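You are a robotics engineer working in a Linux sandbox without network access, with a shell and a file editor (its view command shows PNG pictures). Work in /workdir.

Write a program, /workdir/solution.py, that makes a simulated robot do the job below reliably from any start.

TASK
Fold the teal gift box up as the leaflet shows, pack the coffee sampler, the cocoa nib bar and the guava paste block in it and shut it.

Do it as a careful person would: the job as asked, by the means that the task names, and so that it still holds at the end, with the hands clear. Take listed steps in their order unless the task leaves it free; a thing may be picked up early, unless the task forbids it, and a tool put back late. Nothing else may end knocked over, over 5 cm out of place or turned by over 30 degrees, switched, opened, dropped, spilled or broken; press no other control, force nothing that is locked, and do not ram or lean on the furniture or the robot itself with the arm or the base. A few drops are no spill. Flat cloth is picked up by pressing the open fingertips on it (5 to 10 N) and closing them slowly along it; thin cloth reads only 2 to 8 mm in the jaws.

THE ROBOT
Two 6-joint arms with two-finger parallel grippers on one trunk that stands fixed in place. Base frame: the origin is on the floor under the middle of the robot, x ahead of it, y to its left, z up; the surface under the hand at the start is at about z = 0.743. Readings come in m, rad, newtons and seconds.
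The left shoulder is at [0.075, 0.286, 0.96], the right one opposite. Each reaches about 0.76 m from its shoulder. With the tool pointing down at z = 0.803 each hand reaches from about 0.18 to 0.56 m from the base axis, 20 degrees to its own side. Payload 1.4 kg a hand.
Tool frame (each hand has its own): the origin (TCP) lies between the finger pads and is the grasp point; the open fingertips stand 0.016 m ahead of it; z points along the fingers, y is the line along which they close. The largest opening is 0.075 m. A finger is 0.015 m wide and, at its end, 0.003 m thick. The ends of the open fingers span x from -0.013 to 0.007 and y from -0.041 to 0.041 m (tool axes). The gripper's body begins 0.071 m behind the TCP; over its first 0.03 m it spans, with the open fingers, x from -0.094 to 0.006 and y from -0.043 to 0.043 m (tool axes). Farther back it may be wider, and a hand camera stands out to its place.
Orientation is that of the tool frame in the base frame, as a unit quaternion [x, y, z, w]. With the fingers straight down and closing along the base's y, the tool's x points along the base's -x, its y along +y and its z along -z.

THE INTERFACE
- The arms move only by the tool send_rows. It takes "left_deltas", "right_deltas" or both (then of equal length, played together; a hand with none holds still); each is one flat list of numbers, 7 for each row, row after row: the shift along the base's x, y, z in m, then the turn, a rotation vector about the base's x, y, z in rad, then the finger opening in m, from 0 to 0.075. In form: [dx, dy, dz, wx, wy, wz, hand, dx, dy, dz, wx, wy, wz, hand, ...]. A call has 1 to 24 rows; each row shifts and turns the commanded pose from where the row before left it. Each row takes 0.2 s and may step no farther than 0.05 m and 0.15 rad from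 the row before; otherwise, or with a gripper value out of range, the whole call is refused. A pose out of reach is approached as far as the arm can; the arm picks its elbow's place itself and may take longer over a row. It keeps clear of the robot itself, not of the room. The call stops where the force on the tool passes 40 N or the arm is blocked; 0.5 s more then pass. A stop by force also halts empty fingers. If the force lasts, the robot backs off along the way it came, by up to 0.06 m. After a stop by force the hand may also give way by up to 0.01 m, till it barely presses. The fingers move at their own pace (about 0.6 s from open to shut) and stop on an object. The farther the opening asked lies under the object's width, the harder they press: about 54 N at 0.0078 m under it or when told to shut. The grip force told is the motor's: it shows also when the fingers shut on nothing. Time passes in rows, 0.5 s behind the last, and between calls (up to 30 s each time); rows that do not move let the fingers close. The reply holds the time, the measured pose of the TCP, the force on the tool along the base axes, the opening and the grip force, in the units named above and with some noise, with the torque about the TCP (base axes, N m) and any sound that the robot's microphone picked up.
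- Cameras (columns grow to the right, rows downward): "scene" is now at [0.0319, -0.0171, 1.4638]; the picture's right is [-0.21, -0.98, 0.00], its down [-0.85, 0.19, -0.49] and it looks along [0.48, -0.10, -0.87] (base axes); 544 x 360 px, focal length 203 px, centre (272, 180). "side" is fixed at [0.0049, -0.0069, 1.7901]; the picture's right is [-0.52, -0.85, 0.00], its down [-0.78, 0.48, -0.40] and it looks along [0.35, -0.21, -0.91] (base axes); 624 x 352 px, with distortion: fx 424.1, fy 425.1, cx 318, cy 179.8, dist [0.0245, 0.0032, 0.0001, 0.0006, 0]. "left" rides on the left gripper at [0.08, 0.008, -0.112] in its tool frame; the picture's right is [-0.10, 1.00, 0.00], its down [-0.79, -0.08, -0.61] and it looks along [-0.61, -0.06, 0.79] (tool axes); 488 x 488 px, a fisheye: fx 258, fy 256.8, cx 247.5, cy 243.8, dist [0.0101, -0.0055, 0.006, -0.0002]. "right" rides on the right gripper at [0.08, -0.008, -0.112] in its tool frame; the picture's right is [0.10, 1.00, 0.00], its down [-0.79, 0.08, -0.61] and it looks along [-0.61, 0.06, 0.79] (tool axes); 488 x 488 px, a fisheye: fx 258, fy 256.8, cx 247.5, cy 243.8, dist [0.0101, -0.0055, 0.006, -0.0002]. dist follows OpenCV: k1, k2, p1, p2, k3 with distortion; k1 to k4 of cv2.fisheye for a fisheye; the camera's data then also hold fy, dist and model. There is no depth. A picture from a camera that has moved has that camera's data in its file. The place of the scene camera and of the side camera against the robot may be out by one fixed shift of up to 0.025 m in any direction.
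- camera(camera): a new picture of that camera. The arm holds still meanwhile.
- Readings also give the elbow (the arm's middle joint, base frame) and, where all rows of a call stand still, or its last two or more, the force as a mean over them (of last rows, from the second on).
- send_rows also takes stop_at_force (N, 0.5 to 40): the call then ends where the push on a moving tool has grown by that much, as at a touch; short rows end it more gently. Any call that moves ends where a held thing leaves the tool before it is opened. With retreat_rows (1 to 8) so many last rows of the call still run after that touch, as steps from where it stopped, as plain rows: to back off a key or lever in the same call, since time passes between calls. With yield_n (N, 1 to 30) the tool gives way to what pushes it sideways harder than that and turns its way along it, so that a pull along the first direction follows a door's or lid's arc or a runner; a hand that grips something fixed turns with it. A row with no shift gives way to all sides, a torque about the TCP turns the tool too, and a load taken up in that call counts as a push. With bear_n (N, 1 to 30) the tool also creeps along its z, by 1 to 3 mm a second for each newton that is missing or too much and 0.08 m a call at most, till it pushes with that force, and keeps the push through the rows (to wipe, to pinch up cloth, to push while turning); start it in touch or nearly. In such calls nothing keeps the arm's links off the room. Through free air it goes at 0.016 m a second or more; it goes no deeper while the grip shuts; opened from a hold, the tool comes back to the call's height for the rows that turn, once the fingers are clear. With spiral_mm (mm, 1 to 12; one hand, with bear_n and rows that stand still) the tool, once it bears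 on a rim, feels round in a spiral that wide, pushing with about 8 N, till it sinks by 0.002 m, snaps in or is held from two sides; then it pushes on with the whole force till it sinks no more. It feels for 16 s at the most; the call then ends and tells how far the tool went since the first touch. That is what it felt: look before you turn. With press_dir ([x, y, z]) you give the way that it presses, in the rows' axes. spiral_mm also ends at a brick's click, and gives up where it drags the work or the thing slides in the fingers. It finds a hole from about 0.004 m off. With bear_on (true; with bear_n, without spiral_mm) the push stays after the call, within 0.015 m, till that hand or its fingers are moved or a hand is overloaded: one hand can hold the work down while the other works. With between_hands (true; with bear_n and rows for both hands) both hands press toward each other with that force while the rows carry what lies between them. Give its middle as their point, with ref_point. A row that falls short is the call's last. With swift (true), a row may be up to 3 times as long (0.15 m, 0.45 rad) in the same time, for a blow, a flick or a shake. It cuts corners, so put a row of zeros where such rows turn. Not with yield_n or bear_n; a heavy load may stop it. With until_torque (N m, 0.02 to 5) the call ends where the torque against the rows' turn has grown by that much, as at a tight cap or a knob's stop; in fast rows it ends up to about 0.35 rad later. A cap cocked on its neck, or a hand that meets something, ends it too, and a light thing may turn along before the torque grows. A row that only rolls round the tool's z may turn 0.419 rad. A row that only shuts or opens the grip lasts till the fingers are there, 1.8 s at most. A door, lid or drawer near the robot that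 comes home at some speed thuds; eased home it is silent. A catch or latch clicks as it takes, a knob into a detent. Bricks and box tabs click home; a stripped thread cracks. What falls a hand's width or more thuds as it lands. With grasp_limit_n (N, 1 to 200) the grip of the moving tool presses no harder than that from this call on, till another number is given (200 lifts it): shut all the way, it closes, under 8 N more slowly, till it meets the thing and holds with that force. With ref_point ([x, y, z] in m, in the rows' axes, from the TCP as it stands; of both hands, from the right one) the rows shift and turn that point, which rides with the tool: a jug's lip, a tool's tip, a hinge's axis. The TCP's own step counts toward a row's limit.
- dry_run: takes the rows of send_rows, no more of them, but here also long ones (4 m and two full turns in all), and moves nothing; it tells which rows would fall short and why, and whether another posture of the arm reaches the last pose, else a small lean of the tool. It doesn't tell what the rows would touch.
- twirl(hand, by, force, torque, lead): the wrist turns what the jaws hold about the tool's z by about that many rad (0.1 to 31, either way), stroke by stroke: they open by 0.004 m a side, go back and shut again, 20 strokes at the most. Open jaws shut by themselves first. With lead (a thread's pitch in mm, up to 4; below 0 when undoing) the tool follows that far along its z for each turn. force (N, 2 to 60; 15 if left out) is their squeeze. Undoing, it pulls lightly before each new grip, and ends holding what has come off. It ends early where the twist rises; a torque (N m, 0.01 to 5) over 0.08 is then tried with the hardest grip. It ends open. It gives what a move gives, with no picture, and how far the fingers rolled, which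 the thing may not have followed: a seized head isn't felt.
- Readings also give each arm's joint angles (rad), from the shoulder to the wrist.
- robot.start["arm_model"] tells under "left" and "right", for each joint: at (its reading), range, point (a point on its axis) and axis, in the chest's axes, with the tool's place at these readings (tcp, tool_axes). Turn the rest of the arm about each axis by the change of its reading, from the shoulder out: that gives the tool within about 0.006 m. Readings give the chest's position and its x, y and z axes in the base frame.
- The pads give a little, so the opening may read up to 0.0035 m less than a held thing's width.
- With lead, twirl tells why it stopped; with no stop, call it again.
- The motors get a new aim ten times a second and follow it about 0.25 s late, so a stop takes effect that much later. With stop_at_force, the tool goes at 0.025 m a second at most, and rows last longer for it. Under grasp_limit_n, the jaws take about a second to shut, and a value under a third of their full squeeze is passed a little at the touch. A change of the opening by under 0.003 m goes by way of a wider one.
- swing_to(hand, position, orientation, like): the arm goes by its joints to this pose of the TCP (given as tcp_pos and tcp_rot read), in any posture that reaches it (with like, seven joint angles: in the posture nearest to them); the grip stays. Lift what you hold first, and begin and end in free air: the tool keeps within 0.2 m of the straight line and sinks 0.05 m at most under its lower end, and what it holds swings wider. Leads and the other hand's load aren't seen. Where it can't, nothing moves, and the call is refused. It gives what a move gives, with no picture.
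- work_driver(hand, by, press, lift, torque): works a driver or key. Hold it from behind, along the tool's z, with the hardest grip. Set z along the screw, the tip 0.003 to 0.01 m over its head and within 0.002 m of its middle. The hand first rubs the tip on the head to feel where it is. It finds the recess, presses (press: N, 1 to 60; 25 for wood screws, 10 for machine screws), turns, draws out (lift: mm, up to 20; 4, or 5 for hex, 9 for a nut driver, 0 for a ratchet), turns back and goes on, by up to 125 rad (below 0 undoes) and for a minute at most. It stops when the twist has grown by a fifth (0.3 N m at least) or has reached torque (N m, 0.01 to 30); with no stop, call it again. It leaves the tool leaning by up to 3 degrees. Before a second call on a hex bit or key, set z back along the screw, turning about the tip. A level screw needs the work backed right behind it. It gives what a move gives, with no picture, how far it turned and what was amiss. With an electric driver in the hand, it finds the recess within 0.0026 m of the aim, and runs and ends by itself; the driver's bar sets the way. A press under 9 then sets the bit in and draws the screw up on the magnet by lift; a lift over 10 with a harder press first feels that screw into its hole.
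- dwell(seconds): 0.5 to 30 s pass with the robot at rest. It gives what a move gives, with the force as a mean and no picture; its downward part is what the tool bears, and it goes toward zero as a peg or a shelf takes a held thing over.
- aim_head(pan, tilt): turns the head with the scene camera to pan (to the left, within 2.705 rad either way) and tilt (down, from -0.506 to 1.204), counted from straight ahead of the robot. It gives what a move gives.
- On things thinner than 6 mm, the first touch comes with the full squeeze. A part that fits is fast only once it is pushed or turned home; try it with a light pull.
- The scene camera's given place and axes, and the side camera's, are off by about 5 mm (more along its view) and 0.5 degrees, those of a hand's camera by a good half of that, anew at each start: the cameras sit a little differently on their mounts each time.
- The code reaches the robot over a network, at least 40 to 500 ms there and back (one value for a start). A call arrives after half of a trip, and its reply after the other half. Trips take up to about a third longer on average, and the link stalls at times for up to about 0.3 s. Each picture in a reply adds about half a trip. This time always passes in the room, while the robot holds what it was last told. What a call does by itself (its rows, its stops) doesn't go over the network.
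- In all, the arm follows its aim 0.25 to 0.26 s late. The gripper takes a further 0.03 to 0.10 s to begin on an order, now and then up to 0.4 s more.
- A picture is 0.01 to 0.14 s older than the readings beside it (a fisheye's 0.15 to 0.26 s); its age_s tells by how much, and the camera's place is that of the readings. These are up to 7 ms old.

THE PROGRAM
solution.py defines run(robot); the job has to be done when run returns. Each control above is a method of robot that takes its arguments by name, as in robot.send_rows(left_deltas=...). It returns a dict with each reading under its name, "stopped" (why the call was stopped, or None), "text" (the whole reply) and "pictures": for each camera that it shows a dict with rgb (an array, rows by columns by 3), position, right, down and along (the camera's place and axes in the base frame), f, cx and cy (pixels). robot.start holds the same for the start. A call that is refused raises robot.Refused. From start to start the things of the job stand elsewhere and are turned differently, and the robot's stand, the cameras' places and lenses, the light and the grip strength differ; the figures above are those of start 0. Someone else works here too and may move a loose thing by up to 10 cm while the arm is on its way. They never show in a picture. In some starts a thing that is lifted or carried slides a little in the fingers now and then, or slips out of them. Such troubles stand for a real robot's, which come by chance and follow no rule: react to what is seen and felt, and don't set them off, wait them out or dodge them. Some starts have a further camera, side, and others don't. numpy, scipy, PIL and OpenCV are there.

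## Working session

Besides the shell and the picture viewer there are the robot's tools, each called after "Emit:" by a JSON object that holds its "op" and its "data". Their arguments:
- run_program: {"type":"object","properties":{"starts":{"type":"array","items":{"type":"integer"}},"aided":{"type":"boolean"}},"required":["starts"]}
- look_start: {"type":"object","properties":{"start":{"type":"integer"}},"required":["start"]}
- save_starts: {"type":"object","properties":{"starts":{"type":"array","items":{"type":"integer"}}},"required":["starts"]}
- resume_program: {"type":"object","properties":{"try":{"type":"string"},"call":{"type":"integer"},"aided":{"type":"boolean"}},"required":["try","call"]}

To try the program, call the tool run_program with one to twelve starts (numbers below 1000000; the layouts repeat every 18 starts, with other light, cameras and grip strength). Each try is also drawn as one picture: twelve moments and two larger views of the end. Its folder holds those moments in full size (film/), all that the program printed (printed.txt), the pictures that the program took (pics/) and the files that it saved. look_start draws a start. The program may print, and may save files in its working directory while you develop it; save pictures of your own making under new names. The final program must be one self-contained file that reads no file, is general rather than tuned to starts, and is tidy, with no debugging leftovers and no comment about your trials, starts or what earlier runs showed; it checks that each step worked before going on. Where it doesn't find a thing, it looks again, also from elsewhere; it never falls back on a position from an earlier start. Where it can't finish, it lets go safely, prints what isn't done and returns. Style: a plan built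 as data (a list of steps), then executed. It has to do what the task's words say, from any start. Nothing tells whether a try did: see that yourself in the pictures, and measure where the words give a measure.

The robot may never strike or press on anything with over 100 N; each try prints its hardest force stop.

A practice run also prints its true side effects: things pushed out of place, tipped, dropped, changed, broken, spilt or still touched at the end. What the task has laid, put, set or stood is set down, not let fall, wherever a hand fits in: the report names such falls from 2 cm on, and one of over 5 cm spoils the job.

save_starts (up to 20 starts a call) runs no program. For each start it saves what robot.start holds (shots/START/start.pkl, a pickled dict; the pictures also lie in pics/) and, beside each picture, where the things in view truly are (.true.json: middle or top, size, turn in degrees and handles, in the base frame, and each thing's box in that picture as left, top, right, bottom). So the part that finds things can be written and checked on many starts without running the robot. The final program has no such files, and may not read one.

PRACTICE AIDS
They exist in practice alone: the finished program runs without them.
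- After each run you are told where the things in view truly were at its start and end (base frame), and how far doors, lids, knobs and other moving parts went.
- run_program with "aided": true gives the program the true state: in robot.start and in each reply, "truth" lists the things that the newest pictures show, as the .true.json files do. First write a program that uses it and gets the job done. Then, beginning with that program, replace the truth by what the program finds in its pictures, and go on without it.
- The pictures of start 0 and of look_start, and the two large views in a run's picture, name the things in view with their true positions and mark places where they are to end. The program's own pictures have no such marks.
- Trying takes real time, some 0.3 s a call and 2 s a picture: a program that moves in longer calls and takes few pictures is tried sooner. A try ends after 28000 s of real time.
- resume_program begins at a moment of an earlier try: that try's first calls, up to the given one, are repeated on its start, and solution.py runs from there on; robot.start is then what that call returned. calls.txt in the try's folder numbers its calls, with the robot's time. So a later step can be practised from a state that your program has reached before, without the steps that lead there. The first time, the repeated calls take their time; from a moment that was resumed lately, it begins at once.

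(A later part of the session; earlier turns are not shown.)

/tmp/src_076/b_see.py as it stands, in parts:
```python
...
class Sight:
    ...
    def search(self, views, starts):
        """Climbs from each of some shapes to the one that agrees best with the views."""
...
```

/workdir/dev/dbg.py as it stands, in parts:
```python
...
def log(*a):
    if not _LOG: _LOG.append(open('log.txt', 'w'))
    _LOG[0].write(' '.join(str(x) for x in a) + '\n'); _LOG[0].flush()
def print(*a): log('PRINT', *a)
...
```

View /workdir/pics/a.png

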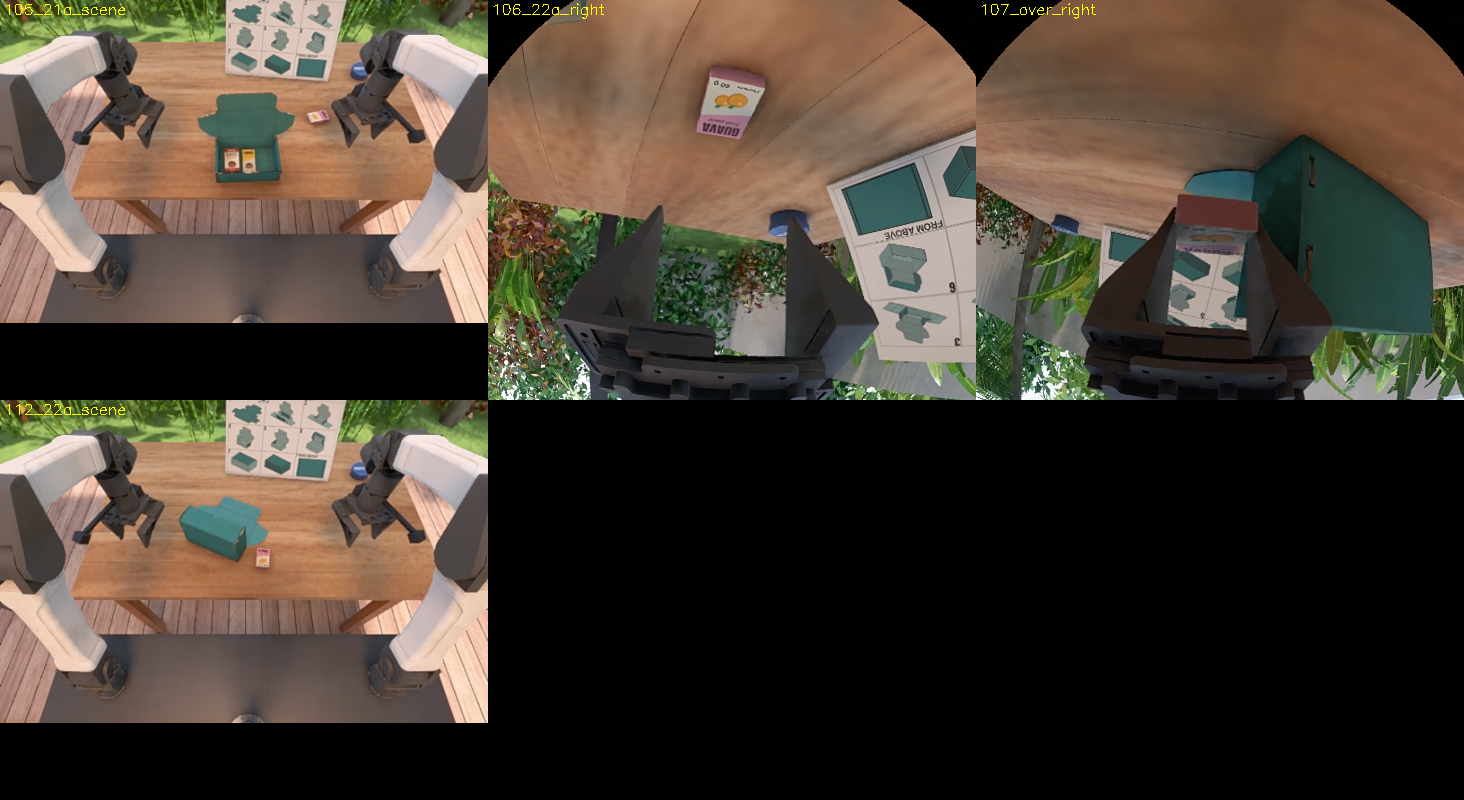

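```bash
cd /workdir/runs; for s in 90 97 107; do echo "### $s"; awk '/^== 18a/{p=1} /^== 19a/{p=0} p' 076_start$s/log.txt | grep -v -E 'palm10|palm25|front wall|spread|raised' | cut -c1-150; done
```

```text
### 90
== 18a roll the right side wall over the ears call 484 t=1048
  500 ear l[93 41 42] g2 F[-2  0  4] box[411  -3 -91] front=90
  505 square l[93 26 33] g2 F[3 3 7] box[412  -3 -90] tilt1 z0.746 back=88
  506 square r[ 44 -58  40] g3 F[ 4 -9  9] box[412  -3 -90] tilt1 z0.746 
  511 back off r[ 44 -60  40] g2 F[-4  4 -2] box[413  -4 -90] tilt1 z0.745 front=86
      front=86 back=88 RFE=95 RBE=87 RO=46
      RFE=95 RBE=90 RO=90 RT=10 RI=29 RW=0
  518 half r[108  -4  54] g40 F[ 5 -5  8] box[402   5 -96] RI=35 RO=85 RT=77
      RFE=95 RBE=89 RO=85 RT=77 RI=35 RW=2
  520 rolled r[111  11  45] g35 F[ 7 -4  8] box[415   3 -88] LBE=89 RFE=90 RI=95 RO=89 RW=32
      RFE=90 RBE=90 RO=89 RT=76 RI=95 RW=32
  !521 t=1118 stopped in row 3 (right hand): the held thing left the tool; the commanded pose is now the measured one
  524 squeezed [90. 21. 25.] g8.7 gf52.4 F[ 1.  2. -0.] t=68.1 i=111.9 heard=0
  526 palm18 [93. 21. 16.] g9.4 gf20.5 F[-8. -2. 26.] t=73.5 i=106.6 heard=0
  527 palm21 [93. 20. 13.] g9.4 gf10.9 F[-5. -0. 26.] t=74.5 i=105.7 heard=0
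  528 loosened l[91 27 29] g13 F[-2 -2  4] box[421   0 -85] LFE=104 RI=106 RT=75
      back=87 RFE=90 RBE=90 RO=90 RT=75 RI=106
  530 palm24 [94. 19. 10.] g9.4 gf11.0 F[-6. -1. 28.] t=74.6 i=105.6 heard=0
  532 open [90. 18.  8.] g25.9 gf0.1 F[-4.  2. 30.] t=74.2 i=105.0 heard=0
  533 eased [90. 23. 16.] g25.9 gf0.0 F[ 0.  2. -2.] t=74.2 i=104.9 heard=0
  535 squeezed [88. 19. 22.] g8.7 gf53.7 F[1. 4. 1.] t=74.3 i=106.0 heard=0
  537 palm18 [90. 18. 10.] g9.3 gf20.1 F[-8. -2. 25.] t=77.2 i=103.1 heard=0
  538 palm21 [92. 17.  9.] g9.5 gf12.1 F[-6. -1. 28.] t=79.4 i=100.9 heard=0
  !539 t=1146 heard: click, click
  539 loosened l[90 26 28] g13 F[-2  0  4] box[419   3 -85] LBE=99 RI=101 RT=80
      back=87 RFE=90 RBE=90 RO=90 RT=80 RI=101
  541 palm24 [93. 16.  8.] g9.7 gf6.6 F[-6. -1. 31.] t=79.6 i=100.7 heard=2
  543 open [88. 16.  7.] g25.7 gf0.0 F[-4.  1. 33.] t=80.1 i=99.2 heard=2
  544 eased [90. 24. 16.] g25.8 gf0.0 F[ 1.  2. -2.] t=80.1 i=99.2 heard=2
 look (356, 0.84, 1426) [416.  -2. -81.] err[-0.9 -0.6 -0.2] back=88 LO=42(40) LI=13(19) RW=1(18) RO=90(90) RT=90(80) RI=90(99)
### 97
== 18a roll the right side wall over the ears call 478 t=1008
  496 ear l[92 40 43] g2 F[-6 -6  3] box[411  -2 -89] front=90 LBE=90
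  501 square l[93 26 33] g2 F[2 2 7] box[412  -2 -88] tilt1 z0.746 back=89
  502 square r[ 44 -59  39] g3 F[  3 -10   9] box[412  -2 -88] tilt1 z0.746 
  506 back off r[ 44 -63  40] g2 F[-1  1  2] box[413  -2 -88] tilt1 z0.745 front=85
      front=85 back=89 RFE=99 RBE=87 RO=48
      RFE=98 RBE=90 RO=90 RT=15 RI=31 RW=-1
  513 half r[107  -4  52] g40 F[ 7 -6  8] box[406   4 -92] RO=87 RT=78
      RFE=100 RBE=89 RO=87 RT=78 RI=31 RW=1
  !514 t=1070 stopped in row 8 (right hand): the held thing left the tool; the commanded pose is now the measured one
  515 rolled r[97  0 28] g35 F[-1  1  0] box[422   3 -85] tilt1 z0.746 LBE=89 RFE=89 RI=83 RT=68
      front=86 RFE=89 RBE=89 RO=88 RT=68 RI=83
  518 squeezed [89. 23. 27.] g8.6 gf54.1 F[-2.  1.  0.] t=68.5 i=111.5 heard=0
  520 palm18 [89. 23. 16.] g9.7 gf20.1 F[-7. -1. 23.] t=70.8 i=109.2 heard=0
  521 palm21 [89. 23. 13.] g9.9 gf12.6 F[-2.  0. 20.] t=74.9 i=105.4 heard=0
  522 loosened l[99 31 36] g13 F[0 3 3] box[429   4 -83] LBE=86 LO=41 RI=105 RO=90 RT=76
      RFE=90 RBE=90 RO=90 RT=76 RI=105
  524 palm24 [92. 22. 10.] g9.9 gf6.6 F[-3. -1. 24.] t=74.9 i=105.3 heard=0
  526 open [88. 20.  6.] g25.4 gf0.1 F[-2.  2. 26.] t=74.1 i=105.1 heard=0
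  527 eased [92. 24. 16.] g26.0 gf0.1 F[ 2.  1. -3.] t=74.1 i=105.1 heard=0
  529 squeezed [90. 25. 28.] g9.0 gf54.0 F[ 1.  2. -0.] t=74.3 i=105.9 heard=0
  531 palm18 [91. 25. 14.] g9.4 gf18.7 F[-5.  0. 22.] t=77.0 i=103.3 heard=0
  532 palm21 [92. 24. 11.] g9.5 gf11.8 F[-5. -1. 25.] t=77.9 i=102.4 heard=0
  533 loosened l[99 31 36] g13 F[-1  2  5] box[427   2 -84] LFE=99
      RFE=90 RBE=90 RO=90 RT=78 RI=102
  535 palm24 [93. 20.  7.] g9.7 gf6.9 F[-3.  1. 25.] t=78.5 i=101.8 heard=0
  537 open [90. 20.  6.] g25.4 gf0.0 F[-1.  1. 28.] t=78.9 i=100.3 heard=0
  538 eased [91. 24. 15.] g25.6 gf0.1 F[ 1.  2. -3.] t=78.8 i=100.5 heard=0
  540 squeezed [89. 24. 26.] g8.8 gf54.0 F[ 1.  3. -0.] t=79.0 i=101.4 heard=0
  !541 t=1112 heard: click, click
  542 palm18 [90. 21. 13.] g9.3 gf18.1 F[-4. -1. 25.] t=79.9 i=100.5 heard=2
  543 palm21 [92. 18.  9.] g9.4 gf12.2 F[-5.  1. 27.] t=80.0 i=100.3 heard=2
  544 palm24 [91. 18.  8.] g9.4 gf6.8 F[-5. -0. 30.] t=81.3 i=99.0 heard=2
  !546 t=1118 stopped in row 2 (right hand): the force on the tool passed its limit at 40 N (the readings are from after the
  547 eased [96. 24. 14.] g26.0 gf0.0 F[-1.  1.  2.] t=82.6 i=96.7 heard=2
 look (399, 0.86, 1534) [413.   0. -85.] err[ 0.  -0.2  0. ] back=86 LO=43(41) RFE=90(90) RW=2(4) RO=90(90) RT=90(83) RI=90(97)
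### 107
== 18a roll the right side wall over the ears call 456 t=988
  472 ear l[93 40 42] g2 F[-4 -4  4] box[423   5 -89] front=90 LBE=90
  477 square l[93 26 31] g2 F[2 4 6] box[424   4 -88] tilt1 z0.745 
  478 square r[ 44 -56  39] g3 F[  3 -10   7] box[424   4 -88] tilt1 z0.745 
  483 back off r[ 43 -58  40] g2 F[-6  8 -4] box[425   4 -88] back=86 front=87
      front=87 back=86 RFE=90 RBE=85 RO=47
      RFE=91 RBE=91 RO=90 RT=14 RI=32 RW=0
  490 half r[97 -8 48] g39 F[ 2 -4  4] box[420   8 -90] RI=35 RO=84 RT=81
      RFE=90 RBE=89 RO=84 RT=81 RI=35
  492 rolled r[96 -9 27] g35 F[ 2 -2  3] box[420   8 -90] RI=55 RO=89 RT=98
      front=86 RFE=89 RBE=89 RO=89 RT=98 RI=55
  495 squeezed [86. 23. 25.] g8.6 gf41.7 F[-0.  3. -1.] t=69.8 i=110.2 heard=0
  497 palm18 [88. 20. 17.] g8.6 gf40.9 F[-8.  0. 28.] t=70.9 i=109.2 heard=0
  498 palm21 [88. 19. 15.] g8.6 gf41.5 F[-10.  -1.  30.] t=71.4 i=108.8 heard=0
  499 loosened l[95 27 33] g13 F[ 1  3 -1] box[428  10 -86] LBE=86 LFE=102 RI=109 RT=72
      RFE=90 RBE=90 RO=90 RT=72 RI=108
  501 palm24 [88. 18. 14.] g8.6 gf41.4 F[-11.  -1.  33.] t=72.0 i=108.2 heard=0
  !503 t=1073 heard: click, click
  503 open [85. 16.  9.] g25.2 gf0.1 F[-6.  1. 31.] t=93.1 i=86.3 heard=2
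  504 eased [86. 26. 20.] g25.5 gf0.0 F[-0.  1. -2.] t=93.1 i=86.3 heard=2
 look (445, 0.87, 1504) [421.   5. -81.] err[-1.1  0.5 -0.2] front=88(87) back=86(86) LO=43(41) RO=90(90) RT=90(93) RI=90(86)
```

```bash
cd /workdir/runs; for d in 07[456]_start*; do echo -n "${d:1:2}_${d:9} "; awk '/^== 10a/{p=1} /^== 11a/{p=0} p' $d/log.txt | grep -E ' grip l| over l|^ look|TROUBLE' | sed -E 's/box\[[^]]*\]//; s/^ look.*err\[[^]]*\]/L/; s/^ +[0-9]+ //' | cut -c1-70 | tr '\n' '|' | cut -c1-260; echo; done; for s in 90 95; do grep -B6 -A3 'TROUBLE Blocked' 076_start$s/log.txt | cut -c1-170; done
```

```text
74_58 grip l[ 49 -62  44] g3 F[-2 -6  6]  |over l[ 48 -16  30] g3 F[ 1 -8 13]  tilt1 z0.746 front=142 LFE=-7 RFE=|L front=100(80) back=5(21) lid=-7 LFE=0(-7) LO=4(0) RFE=-0(-7) RW=-1 R|

74_59 grip l[ 49 -60  47] g3 F[-1 -5  7]  front=81|over l[47 -8 31] g3 F[ 1 -6 12]  tilt1 z0.745 front=141 LFE=-6 RFE=-5|L front=99(79) back=4(21) lid=-7|

74_60 grip l[ 53 -63  38] g2 F[-1 -3  3]  tilt13 z0.759 front=74|over l[ 55 -32  39] g2 F[-1 -8 17]  tilt17 z0.762 front=129 LI=15|L front=98(75) back=4(23) LI=21(16)|

74_61 grip l[ 43 -51  51] g2 F[-1 -4  8]  back=26|over l[45 -5 31] g3 F[ 1 -5 12]  back=22 front=140 LFE=-5 RFE=-5|L front=104(85) back=12(22) lid=-3|

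74_63 grip l[ 46 -51  51] g3 F[ 1 -1  6]  |over l[47 -9 30] g3 F[ 0 -8 12]  front=141 LFE=-6 RFE=-6|L front=98(79) back=5(23) lid=-8 LO=3(-0) RW=-1|

74_64 grip l[ 50 -57  45] g3 F[-1 -7  7]  |over l[ 46 -14  31] g3 F[ 0 -8 14]  tilt1 z0.745 front=142 LFE=-7 RFE=|L front=100(81) LFE=0(-8) RFE=0(-8) RO=4(0)|

74_65 grip l[ 43 -56  54] g2 F[-1 -6  7]  back=31 front=72|over l[ 48 -10  32] g3 F[-1 -6 12]  back=21 front=141 LFE=-6 RFE=-6|L front=91(86) back=17(21) lid=-5|

74_66 grip l[ 47 -55  47] g2 F[ 0 -2  4]  |over l[ 49 -16  29] g3 F[ 1 -6 12]  tilt1 z0.746 front=141 LFE=-6 RFE=|L front=101(80) LFE=0(-6) RFE=-1(-6)|

74_68 
74_69 L |grip l[ 50 -63  44] g3 F[-1 -6  5]  |over l[ 49 -13  29] g3 F[ 0 -8 12]  front=141 LFE=-6 LI=23 RFE=-6|L front=101(79) back=6(22) lid=-8 LO=4(0) RO=4(0)|

74_70 grip l[ 45 -53  50] g2 F[-1 -2  5]  |over l[ 51 -29  31] g3 F[-1 -9 14]  tilt2 z0.746 back=21 front=143 LFE|L front=103(86) back=6(21) lid=-8 LFE=0(-9) LO=4(1) RFE=-1(-12) RO=3(0|

74_71 grip l[ 50 -56  44] g3 F[ 0 -3  3]  front=80|over l[ 50 -13  28] g3 F[ 0 -7 13]  front=141 LFE=-6 RFE=-6|L front=102(80) back=6(24) lid=-8 LFE=0(-5) LO=4(-0) RFE=0(-5) RO=4(0)|

75_72 grip l[ 47 -62  47] g2 F[-1 -6  5]  |over l[ 47 -11  33] g3 F[ 0 -8 14]  front=142 LFE=-6 LI=22 RFE=-6|L front=100(80) back=5(22) lid=-7 LFE=-0(-6) LI=26(20) RFE=0(-6) RO=4(|

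75_73 grip l[ 46 -52  48] g2 F[ 0 -3  4]  |over l[ 49 -10  28] g3 F[ 0 -9 13]  front=141 LFE=-6 RFE=-6|L front=99(80) back=7(23) lid=-5 LO=3(0) RO=3(0)|

75_74 grip l[ 46 -60  46] g2 F[-1 -5  5]  front=80|over l[ 49 -11  28] g3 F[ 0 -9 13]  front=141 LFE=-6 RFE=-6|L front=99(79) RO=3(0)|

75_75 grip l[ 45 -55  47] g2 F[ 1 -1  4]  front=77|over l[47 -8 33] g3 F[ 1 -7 12]  front=141 LFE=-6 RFE=-6|L front=101(79) back=5(23) lid=-7 LO=4(0) RO=3(0)|

75_80 grip l[ 46 -50  48] g2 F[ 0 -4  4]  |over l[ 50 -11  29] g3 F[ 0 -8 14]  front=141 LFE=-6 RFE=-6|L front=102(80) back=5(23) lid=-8 LO=3(-0) RO=4(1)|

75_82 grip l[ 49 -60  44] g3 F[-1 -4  4]  front=80|over l[ 49 -15  29] g3 F[ 0 -7 13]  tilt1 z0.745 front=142 LFE=-6 LI=2|L front=100(80) back=25(21) LFE=-0(-7) LI=25(20) RFE=-2(-7)|

75_83 grip l[ 48 -58  47] g3 F[-2 -6  5]  front=87|over l[ 49 -14  29] g3 F[ 0 -9 11]  tilt2 z0.746 front=141 LFE=-6 RFE=|L front=95(86) back=15(22) LFE=-0(-6) RFE=-0(-6)|

75_84 grip l[ 46 -57  46] g3 F[ 0 -2  3]  front=82|over l[ 48 -13  29] g3 F[-2 -7 13]  tilt1 z0.745 front=141 LFE=-6 LI=2|L front=100(80) back=4(21) lid=-6 LFE=-5(-6) RFE=-0(-6) RW=-1 RO=3(0)|

75_85 grip l[ 49 -62  43] g2 F[-1 -5  5]  front=79|over l[ 52 -23  30] g3 F[ 0 -7 12]  tilt2 z0.746 front=142 LFE=-7 LI=2|L front=102(82) back=5(21) lid=-7 LFE=-0(-7) LO=3(0) RFE=-1(-9) RO=3(0|

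75_86 grip l[ 46 -57  50] g3 F[ 1 -4  5]  |over l[42 -4 32] g3 F[-1 -8 13]  front=141 LFE=-6 RFE=-6|L front=98(81) LFE=1(-6) RFE=-0(-6) RO=3(0)|

75_87 grip l[ 48 -57  47] g2 F[-3 -6  8]  tilt1 z0.746 front=87|over l[ 50 -12  30] g3 F[ 1 -6 13]  tilt1 z0.745 front=141 LFE=-6 RFE=|L front=101(81) back=6(21) lid=-7 LFE=0(-6) LO=4(0) RFE=1(-6) RO=4(0)|

75_88 grip l[ 47 -62  45] g3 F[-1 -6  5]  |over l[ 52 -22  28] g3 F[ -1 -10  14]  tilt1 z0.745 front=142 LFE=-7 R|L front=101(82) back=5(21) lid=-7 LFE=0(-8) LO=4(0) RFE=-1(-9) RO=3(0)|

76_102 grip l[ 46 -53  50] g2 F[-1 -4  6]  front=80|over l[ 47 -10  31] g3 F[ 0 -7 13]  front=141 LFE=-6 LI=22 RFE=-6|L front=99(79) back=5(23) lid=-7 LI=27(21) RO=4(0)|

76_104 grip l[ 48 -55  45] g3 F[ 0 -4  3]  front=85|over l[ 49 -15  30] g3 F[ 0 -7 12]  tilt1 z0.746 front=141 LFE=-7 RFE=|L front=94(80) LFE=0(-7) RFE=-1(-7)|

76_105 grip l[ 47 -55  47] g3 F[-2 -6  5]  |over l[ 49 -14  31] g3 F[ 1 -7 12]  tilt1 z0.746 front=141 LFE=-6 RFE=|L front=100(79) back=5(21) lid=-7 LFE=1(-7) RFE=-1(-7) RO=4(0)|

76_106 grip l[ 46 -58  47] g3 F[ 0 -5  6]  |over l[ 52 -24  31] g3 F[ 0 -7 14]  tilt2 z0.746 back=22 front=142 LFE|L front=102(84) back=5(22) lid=-7 LFE=-1(-8) LO=3(0) RFE=-1(-10) RO=3(|

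76_107 grip l[ 49 -58  47] g3 F[-2 -6  6]  front=79|over l[ 48 -13  31] g3 F[-1 -8 14]  front=142 LFE=-6 RFE=-6|L front=101(80) back=5(22) lid=-7 LO=4(0) RFE=-0(-6) RW=-1|

76_90 L |grip l[ 47 -58  45] g2 F[-2 -4  6]  front=83|TROUBLE Blocked('stopped in row 2 (left hand): the force on the tool p|L |L |grip l[ 47 -59  46] g3 F[-1 -5  5]  front=83|over l[ 49 -13  30] g3 F[ 1 -8 13]  tilt1 z0.746 front=141 LFE=-6 RFE=|L front=101(80) bac

76_91 grip l[ 51 -60  44] g2 F[-1 -5  6]  front=82|over l[ 51 -17  28] g2 F[ 1 -6 11]  tilt1 z0.746 front=141 LFE=-6 RFE=|L front=99(80) LFE=1(-5) LO=4(0) RFE=1(-5) RO=4(0)|

76_94 grip l[ 48 -56  48] g3 F[ 0 -4  8]  |over l[ 46 -12  31] g3 F[  0 -11  14]  front=142 LFE=-6 LI=22 RFE=-6|L front=101(79) back=5(22) lid=-8 LFE=1(-7) RFE=-1(-7) RW=-2|

76_95 grip l[ 48 -53  47] g2 F[-1 -4  5]  |over l[ 47 -13  30] g3 F[ 1 -8 12]  front=141 LFE=-6 RFE=-6|L front=101(79) back=6(23) lid=-8 LFE=1(-4) LO=5(0) RFE=1(-4) RO=4(0)|

76_96 grip l[ 54 -62  38] g2 F[-1 -4  3]  tilt13 z0.759 front=75 LFE=-5|over l[ 54 -32  41] g2 F[ -3 -10  20]  tilt18 z0.763 front=128 LFE=-2 |L front=101(76) back=3(22) LI=26(18)|

76_97 grip l[ 43 -55  53] g2 F[ 0 -5  7]  back=27 front=76|over l[ 48 -11  33] g3 F[ 0 -4 11]  back=24 front=141 LFE=-6 RFE=-6|L front=98(83) back=11(24) lid=-5|

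76_99 grip l[ 46 -51  50] g2 F[-1 -3  5]  tilt1 z0.745 front=86|over l[47 -9 29] g3 F[ 0 -6 12]  front=141 LFE=-6 RFE=-5|L front=101(78) back=7(24) lid=-9 LO=4(0) RW=-2|

== 10a fold the front wall up call 246 t=501
-- bring [372.   0. -90.]
 look (667, 0.93, 2850) [371.  -1. -90.] err[-1.  -0.4  0.1] 
  266 grip l[ 47 -58  45] g2 F[-2 -4  6] box[378  -8 -90] front=83
  !270 t=543 stopped in row 2 (left hand): the force on the tool passed its limit at 40 N (the readings are from after the 
PRINT   trouble: stopped in row 2 (left hand): the force on the tool passed its limit at 40 N (the readings are from after the stop); the commanded pose is now the measur
TROUBLE Blocked('stopped in row 2 (left hand): the force on the tool passed its limit at 40 N (the readings  ['front_wall:1266', 'go:777']
  270 exc l[ 54 -60  46] g2 F[0 0 1] box[335   2 -90] front=87
  271 exc r[270   9 179] g75 F[0 0 0] box[335   2 -90] 
 look (693, 0.94, 2792) [349.   0. -92.] err[ 0.1 -0.7 -0.1] 
 look (665, 0.95, 2860) [371.   1. -90.] err[-0.7  1.4  0.1] front=8(9)
== 9b start the front wall call 192 t=334
  198 land l[ 60 -57   2] g75 F[-3  0 13] box[366  -1 -90] 
  199 shut 70 l[ 61 -58   2] g69 F[-3 -3 18] box[364   0 -90] 
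  !200 t=350 stopped in row 9 (left hand): the force on the tool passed its limit at 40 N (the readings are from after the 
PRINT   trouble: stopped in row 9 (left hand): the force on the tool passed its limit at 40 N (the readings are from after the stop); the commanded pose is now the measur
TROUBLE Blocked('stopped in row 9 (left hand): the force on the tool passed its limit at 40 N (the readings  ['start_front:1242', 'pinch:1208', 'go:777']
  200 exc l[ 62 -91  18] g58 F[2 3 2] box[369   0 -90] front=30
  201 exc r[270 -32 177] g75 F[0 0 0] box[369  -1 -90] 
 look (665, 0.94, 2849) [377.   0. -90.] err[ 0.7  0.5 -0.3] 
== 9c start the front wall call 220 t=375
  225 land l[ 59 -56   2] g75 F[ 0  2 14] box[370  -1 -90] front=11
  226 shut 70 l[ 60 -57   2] g70 F[-2 -4 19] box[369   0 -90] 
  !227 t=394 stopped in row 8 (left hand): the force on the tool passed its limit at 40 N (the readings are from after the 
PRINT   trouble: stopped in row 8 (left hand): the force on the tool passed its limit at 40 N (the readings are from after the stop); the commanded pose is now the measur
TROUBLE Blocked('stopped in row 8 (left hand): the force on the tool passed its limit at 40 N (the readings  ['start_front:1242', 'pinch:1208', 'go:777']
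  227 exc l[ 62 -91  17] g63 F[1 1 0] box[373  -1 -90] 
  228 exc r[270 -28 180] g75 F[0 0 0] box[373  -1 -90] 
 look (658, 0.95, 2836) [380.   1. -90.] err[-0.6  0.7  0.6] 
```

```bash
cd /workdir/runs; python3 - <<'P'
import glob,re,numpy as np
for d in sorted(glob.glob('07[56]_start*')):
    L=open(d+'/log.txt').read(); seg=re.split(r'== \d+[a-z] ',L[L.index('== 18a')+7:])[0]
    def g(tag):
        m=re.search(r'\d+ '+tag+r'\[([^]]*)\] g\d+ F\[([^]]*)\] box\[([^]]*)\]( tilt\d+)?',seg); return [np.array(m[i].split(),int) for i in (1,2,3)]+[m[4] or '']
    sq,bo,ra,sp,ha,ro=map(g,('square l','back off r','raised r','spread r','half r','rolled r'))
    ts=re.findall(r' (\w+) \[.*?t=([\d.]+) i=([\d.]+) heard=(\d+)',seg); first=next((i for i,t in enumerate(ts) if int(t[3])),None)
    print(d[1:3],d[9:].ljust(3),str(first).ljust(4),'sq',sq[0],sq[1],sq[3].ljust(6),'d:',ra[2]-bo[2],sp[2]-bo[2],ha[2]-bo[2],ro[2]-bo[2],'sp',sp[0],sp[1],'ha',ha[0],ha[1])
P
grep -B8 -A3 'missed the front wall' 076_start96/log.txt | head -30 | cut -c1-170; grep -A8 'gauge' 076_start96/log.txt | grep -E 'gauge|leaflet'; grep -h leaflet 076_start*/log.txt | cut -c1-30 | tr '\n' ' '
```

```text
75 72  None sq [96 26 30] [ 2  4 13]        d: [-1  0  0] [-1  0  0] [0 0 1] [0 0 1] sp [122  -4  59] [3 0 6] ha [99 -9 48] [ 2 -3  3]
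75 73  5    sq [94 24 29] [ 3  2 10]        d: [1 0 0] [2 3 1] [3 4 1] [3 4 1] sp [130  -1  56] [ 6 -1  5] ha [97 -8 47] [ 2 -3  4]
75 74  1    sq [93 24 28] [ 0  1 10]        d: [-1  1 -1] [-6  7 -4] [-5  7 -4] [-5  7 -4] sp [123  -7  56] [ 5 -3  5] ha [96 -6 49] [ 1 -3  3]
75 75  1    sq [94 24 29] [ 1  2 11]        d: [-2  0 -1] [-7  9 -4] [-7 10 -4] [-7 10 -4] sp [127  -7  56] [ 4 -2  6] ha [95 -9 49] [ 1 -2  4]
75 80  3    sq [92 23 27] [ 1 -4 19]        d: [1 0 0] [1 0 0] [1 0 0] [1 0 0] sp [127  -2  56] [ 4 -3  5] ha [100  -8  47] [ 3 -3  4]
75 82  1    sq [93 26 30] [ 2 -3 11]        d: [-1  2 -2] [-5  5 -4] [-4  5 -4] [ 0  5 -3] sp [122  -5  57] [ 3 -3  5] ha [98 -7 49] [ 2 -2  3]
75 83  3    sq [93 23 29] [4 2 8]        d: [0 0 0] [-1  5 -2] [-1  5 -1] [-1  5 -1] sp [127  -3  56] [ 5 -2  5] ha [98 -6 47] [ 3 -6  5]
75 84  None sq [94 25 29] [ 3  2 10]        d: [1 0 0] [2 2 1] [1 7 0] [2 6 0] sp [134   1  55] [ 6 -2  5] ha [97 -7 48] [0 0 4]
75 85  2    sq [93 24 30] [ 1 -2 16]        d: [-1  0 -1] [-5  8 -4] [-4  9 -4] [-4  9 -4] sp [129  -4  55] [ 4 -1  6] ha [98 -8 48] [ 2 -1  4]
75 86  None sq [94 28 32] [ 1  0 13]        d: [-1  0  0] [-1  1  0] [0 1 0] [0 1 0] sp [126  -2  56] [ 5 -1  5] ha [99 -8 47] [ 2 -2  3]
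75 87  None sq [93 25 28] [ 1  0 16]        d: [-1  0 -1] [0 1 0] [1 2 0] [1 2 0] sp [132  -1  57] [ 7 -3  6] ha [103  -4  52] [2 0 4]
75 88  20   sq [95 25 29] [2 3 9]        d: [1 1 1] [1 4 1] [2 4 1] [2 4 1] sp [129  -3  56] [ 5 -2  5] ha [99 -7 50] [ 1 -2  5]
76 102 2    sq [95 26 29] [ 2  3 11]        d: [-1  1 -1] [-1  2 -1] [-1  2 -1] [-1  2 -1] sp [122   1  60] [3 0 5] ha [97 -5 51] [ 3 -2  3]
76 104 1    sq [93 25 30] [-1 -2 14]  tilt1 d: [0 0 0] [-5  4 -4] [-5  4 -4] [-5  4 -4] sp [122  -7  57] [ 3 -1  5] ha [97 -8 48] [ 2 -1  4]
76 105 1    sq [93 27 32] [4 0 9]  tilt1 d: [-1  1 -1] [-5  4 -3] [-4  4 -3] [-3  4 -2] sp [124  -3  58] [ 4 -2  4] ha [99 -7 49] [ 2 -2  2]
76 106 2    sq [93 26 32] [4 4 9]        d: [-2  0 -1] [-2  3 -1] [-1  3  0] [-1  3 -1] sp [128  -3  55] [ 4 -3  6] ha [99 -8 46] [ 2 -3  3]
76 107 6    sq [93 26 31] [2 4 6]  tilt1 d: [-1  0  0] [-5  4 -2] [-5  4 -2] [-5  4 -2] sp [125  -6  57] [ 5 -5  7] ha [97 -8 48] [ 2 -4  4]
76 90  12   sq [93 26 33] [3 3 7]  tilt1 d: [-8  5 -4] [-12   9  -7] [-11   9  -6] [2 7 2] sp [123  -2  60] [ 3 -1  4] ha [108  -4  54] [ 5 -5  8]
76 91  2    sq [93 25 30] [-1 -2 14]  tilt1 d: [-2  1 -1] [-7  6 -5] [-6  6 -5] [-3  5 -5] sp [122  -5  55] [3 0 7] ha [96 -8 50] [ 2 -2  3]
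76 94  1    sq [93 25 31] [-1 -2 16]        d: [-1  0 -1] [-2  0 -1] [-2  0 -1] [-2  0 -1] sp [122  -1  58] [3 0 5] ha [98 -7 46] [ 4 -5  3]
76 95  1    sq [93 26 32] [1 5 7]        d: [-2 -1 -1] [-6 10 -4] [-6 10 -3] [-6 10 -3] sp [126 -11  53] [ 4 -2  4] ha [ 97 -12  49] [ 2 -3  5]
76 96  None sq [93 27 32] [ 3  1 10]        d: [0 1 0] [-4 10 -3] [-4 10 -3] [-4 10 -3] sp [123  -7  57] [ 5 -6  5] ha [98 -7 57] [ 6 -5  9]
76 97  17   sq [93 26 33] [2 2 7]  tilt1 d: [-4  2 -2] [-9  6 -5] [-7  6 -4] [9 5 3] sp [123  -4  57] [ 2 -2  6] ha [107  -4  52] [ 7 -6  8]
76 99  2    sq [93 25 31] [2 2 8]  tilt1 d: [-5  4 -3] [-9  7 -6] [-9  8 -6] [-9  8 -5] sp [123  -3  58] [ 4 -1  4] ha [100  -6  50] [ 1 -1  3]
  258 risen 52 r[113  59   3] g56 F[-2  4 11] box[328  -3 -89] back=68
  260 take 60 l[134  79  38] g2 F[-3  2  0] box[329  -3 -90] back=63
  266 both r[133  63  44] g32 F[0 0 2] box[320  -9 -89] tilt2 z0.749 LW=7 RW=-8
  268 over r[135  27  31] g33 F[5 1 4] box[404  -9 -90] tilt2 z0.748 LBE=-5 RBE=-4 RFE=-4 RW=-4
 look (543, 0.91, 2317) [389. -14. -85.] err[0.  1.1 0.3] back=74 lid=-1 LO=-1(1) LI=24(18) RO=0(0)
== 12a fold the left back ear in call 276 t=635
-- bring [415.   0. -90.]
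  283 front wall l[ 45 -63  37] g0 F[ 1  2 -1] box[387 -16 -84] back=73 front=61 LBE=-1 LW=1 RFE=-1
PRINT   trouble: the hand missed the front wall
TROUBLE Trouble('the hand missed the front wall') ['carry_by_front:1166']
  283 exc l[ 45 -63  37] g0 F[ 1  2 -1] box[387 -16 -84] 
  284 exc r[285 -24 170] g75 F[-1 -4  0] box[387 -16 -84] 
 look (619, 0.92, 2572) [385. -15. -83.] err[-0.1  0.5 -0.4] front=63 tuck=-3 LFE=1(-0)
gauge [-0.1  0.6  0.3] errors [array([ 0.4, -0.4, -0. , -1.9,  0.7, -1.7]), array([ 0. , -0.1, -0. ,  1. , -0.5,  2.2])]
leaflet 756.0 [760.0, 928.0, 756.0, 764.0, 776.0, 756.0]
gauge [-0.5  0.9 -0.1] errors [array([ 0.4, -0.4,  0.1, -2. ,  0.7, -1.7]), array([ 0. , -0.1,  0.2,  1. , -0.6,  2.2])]
leaflet 672.0 [792.0, 784.0, 6 leaflet 640.0 [772.0, 732.0, 6 leaflet 688.0 [996.0, 836.0, 6 leaflet 828.0 [984.0, 832.0, 8 leaflet 772.0 [788.0, 760.0, 7 leaflet 676.0 [996.0, 792.0, 6 leaflet 644.0 [688.0, 732.0, 6 leaflet 688.0 [700.0, 852.0, 6 leaflet 680.0 [800.0, 796.0, 6 leaflet 756.0 [760.0, 928.0, 7 leaflet 620.0 [720.0, 620.0, 6 leaflet 700.0 [704.0, 868.0, 7 
```

```bash
cd /workdir/runs; for d in 07[456]_start*; do echo -n "${d:1:2}_${d:9}:"; grep -E '^ look \(' $d/log.txt | sed -E 's/^ look \(([0-9]+), ([0-9.]+), (-?[0-9]+).*/\1/' | sort -n | head -3 | tr '\n' ' '; echo -n ' | '; done; echo; sed -n 225,295p ../src/b_see.py
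```

```text
74_58:68 253 255  | 74_59:93 231 267  | 74_60:99 237 246  | 74_61:104 202 216  | 74_63:65 174 271  | 74_64:222 224 224  | 74_65:177 202 223  | 74_66:214 226 248  | 74_68:235 242 248  | 74_69:228 248 275  | 74_70:272 272 277  | 74_71:97 262 266  | 75_72:209 224 279  | 75_73:76 173 185  | 75_74:98 197 200  | 75_75:96 185 213  | 75_80:66 250 257  | 75_82:91 203 229  | 75_83:70 187 208  | 75_84:224 246 276  | 75_85:78 193 219  | 75_86:93 216 227  | 75_87:112 203 208  | 75_88:98 213 273  | 76_102:63 223 233  | 76_104:80 189 225  | 76_105:101 220 222  | 76_106:33 40 40  | 76_107:93 206 263  | 76_90:100 194 207  | 76_91:92 172 210  | 76_94:100 240 248  | 76_95:105 231 264  | 76_96:103 178 243  | 76_97:99 204 221  | 76_99:94 218 272  | 

    def doubt(self, mm, deg, folds):
        """Forgets how well the box's shape was known."""
        self.spread[:19] = self.spread[:, :19] = 0
        self.spread[:19, :19] = np.diag([mm, mm, deg, *[folds.get(name, 0.2) for name in FOLDS]]) ** 2

    def search(self, views, starts):
        """Climbs from each of some shapes to the one that agrees best with the views."""
        spread = np.sqrt(np.diag(self.spread)[:19])
        grain = np.array([1, 1, 0.5] + [1 if name in ('back', 'lid') else 2 for name in FOLDS])
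        results = []
        for start in starts:
            def merit(shape):
                return CARD.agreement(views, shape) - 4 * np.log1p(((shape - start) / spread) ** 2).sum()

            shape, best = start, merit(start)
            for size, count in ((20, 0), (8, 2), (4, 1), (3, 8), (2, 1), (1, 1)):
                for i in np.flatnonzero((spread >= size * grain / 2)[:19 if count else 3]):
                    span = count if i > 2 and spread[i] > 10 else 1
                    for _ in range(6):
                        trials = [shape + np.eye(19)[i] * size * grain[i] * k for k in range(-span, span + 1) if k]
                        trials = [np.r_[t[:3], np.clip(t[3:], *FOLD_RANGE)] for t in trials]
                        score, trial = max(((merit(t), t) for t in trials), key=lambda r: r[0])
                        if score <= best:
                            break
                        best, shape, span = score, trial, 1
            results.append((best, shape))
        return max(results, key=lambda r: r[0])[1]

    def fit(self, views, shape, reaches, learn=False):
        """Lays the edges of a shape on those in the views. False if too few of them fit."""
        n = len(self.state)
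        usual = np.r_[self.state, np.zeros(6 * len(views))]
        prior = np.diag(np.r_[np.ones(n), np.tile(self.JITTER, len(views))] ** -2.0)
        prior[:n, :n] = np.linalg.inv(self.spread)
        state = np.r_[shape, usual[19:]]
        steering = []
        for v, view in enumerate(views):
            at, axes = view.pose(self.state)
            nudged = [view.pose(self.state + d) for d in np.eye(n) * 1e-4]
            H = np.array([np.r_[p - at, turn_of(R @ axes.T)] for p, R in nudged]).T / 1e-4
            steering.append(np.c_[H, np.eye(6, 6 * len(views), 6 * v)])
        for reach in reaches:
            posed = CARD.posed(state[:19])
            moves = np.stack([CARD.posed(state[:19] + d)[2] - posed[2] for d in np.eye(19) * 0.01], 2) / 0.01
            rows = []
            for v, view in enumerate(views):
                (at, axes), jitter = view.pose(state[:n]), state[n + 6 * v:][:6]
                view.at, view.axes = at + jitter[:3], turn(jitter[3:]) @ axes
                points, pixels, normals, shows = CARD.seen(view, state[:19], posed)
                miss, weight = find_edges(view, pixels, normals, reach, reach > 6)
                slope = np.stack([((view.project(points, d) - pixels) * normals).sum(1) for d in np.eye(6) * 1e-4], 1) / 1e-4
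                J = slope @ steering[v]
                J[:, :19] = -np.einsum('ni,nij->nj', slope[:, :3], moves)
                rows.append(np.c_[J, miss, weight * np.where(CARD.crease < 0, 1, 0.4)][shows & (weight > 0)])
            rows = np.vstack(rows)
            J, miss, trust, step = rows[:, :-2], rows[:, -2], rows[:, -1], np.zeros(len(state))
            for _ in range(6):
                weight = 0.5 * trust / (1 + ((miss - J @ step) / max(reach / 4, 0.8)) ** 2) ** 2
                information = J.T @ (J * weight[:, None]) + prior
                step = np.linalg.solve(information, J.T @ (weight * miss) - prior @ (state - usual))
            state = state + step
        good = trust @ (np.abs(miss - J @ step) < 1)
        self.note = (round(good), round(good / (trust.sum() + 1e-9), 2), round(CARD.agreement(views, state[:19])))  #D
        if good < 25 or good < 0.55 * trust.sum():
            return False
        keep = n if learn else 19
        self.state[:keep] = state[:keep]
        if learn:
            self.spread = np.linalg.inv(information)[:n, :n]
        return True
```

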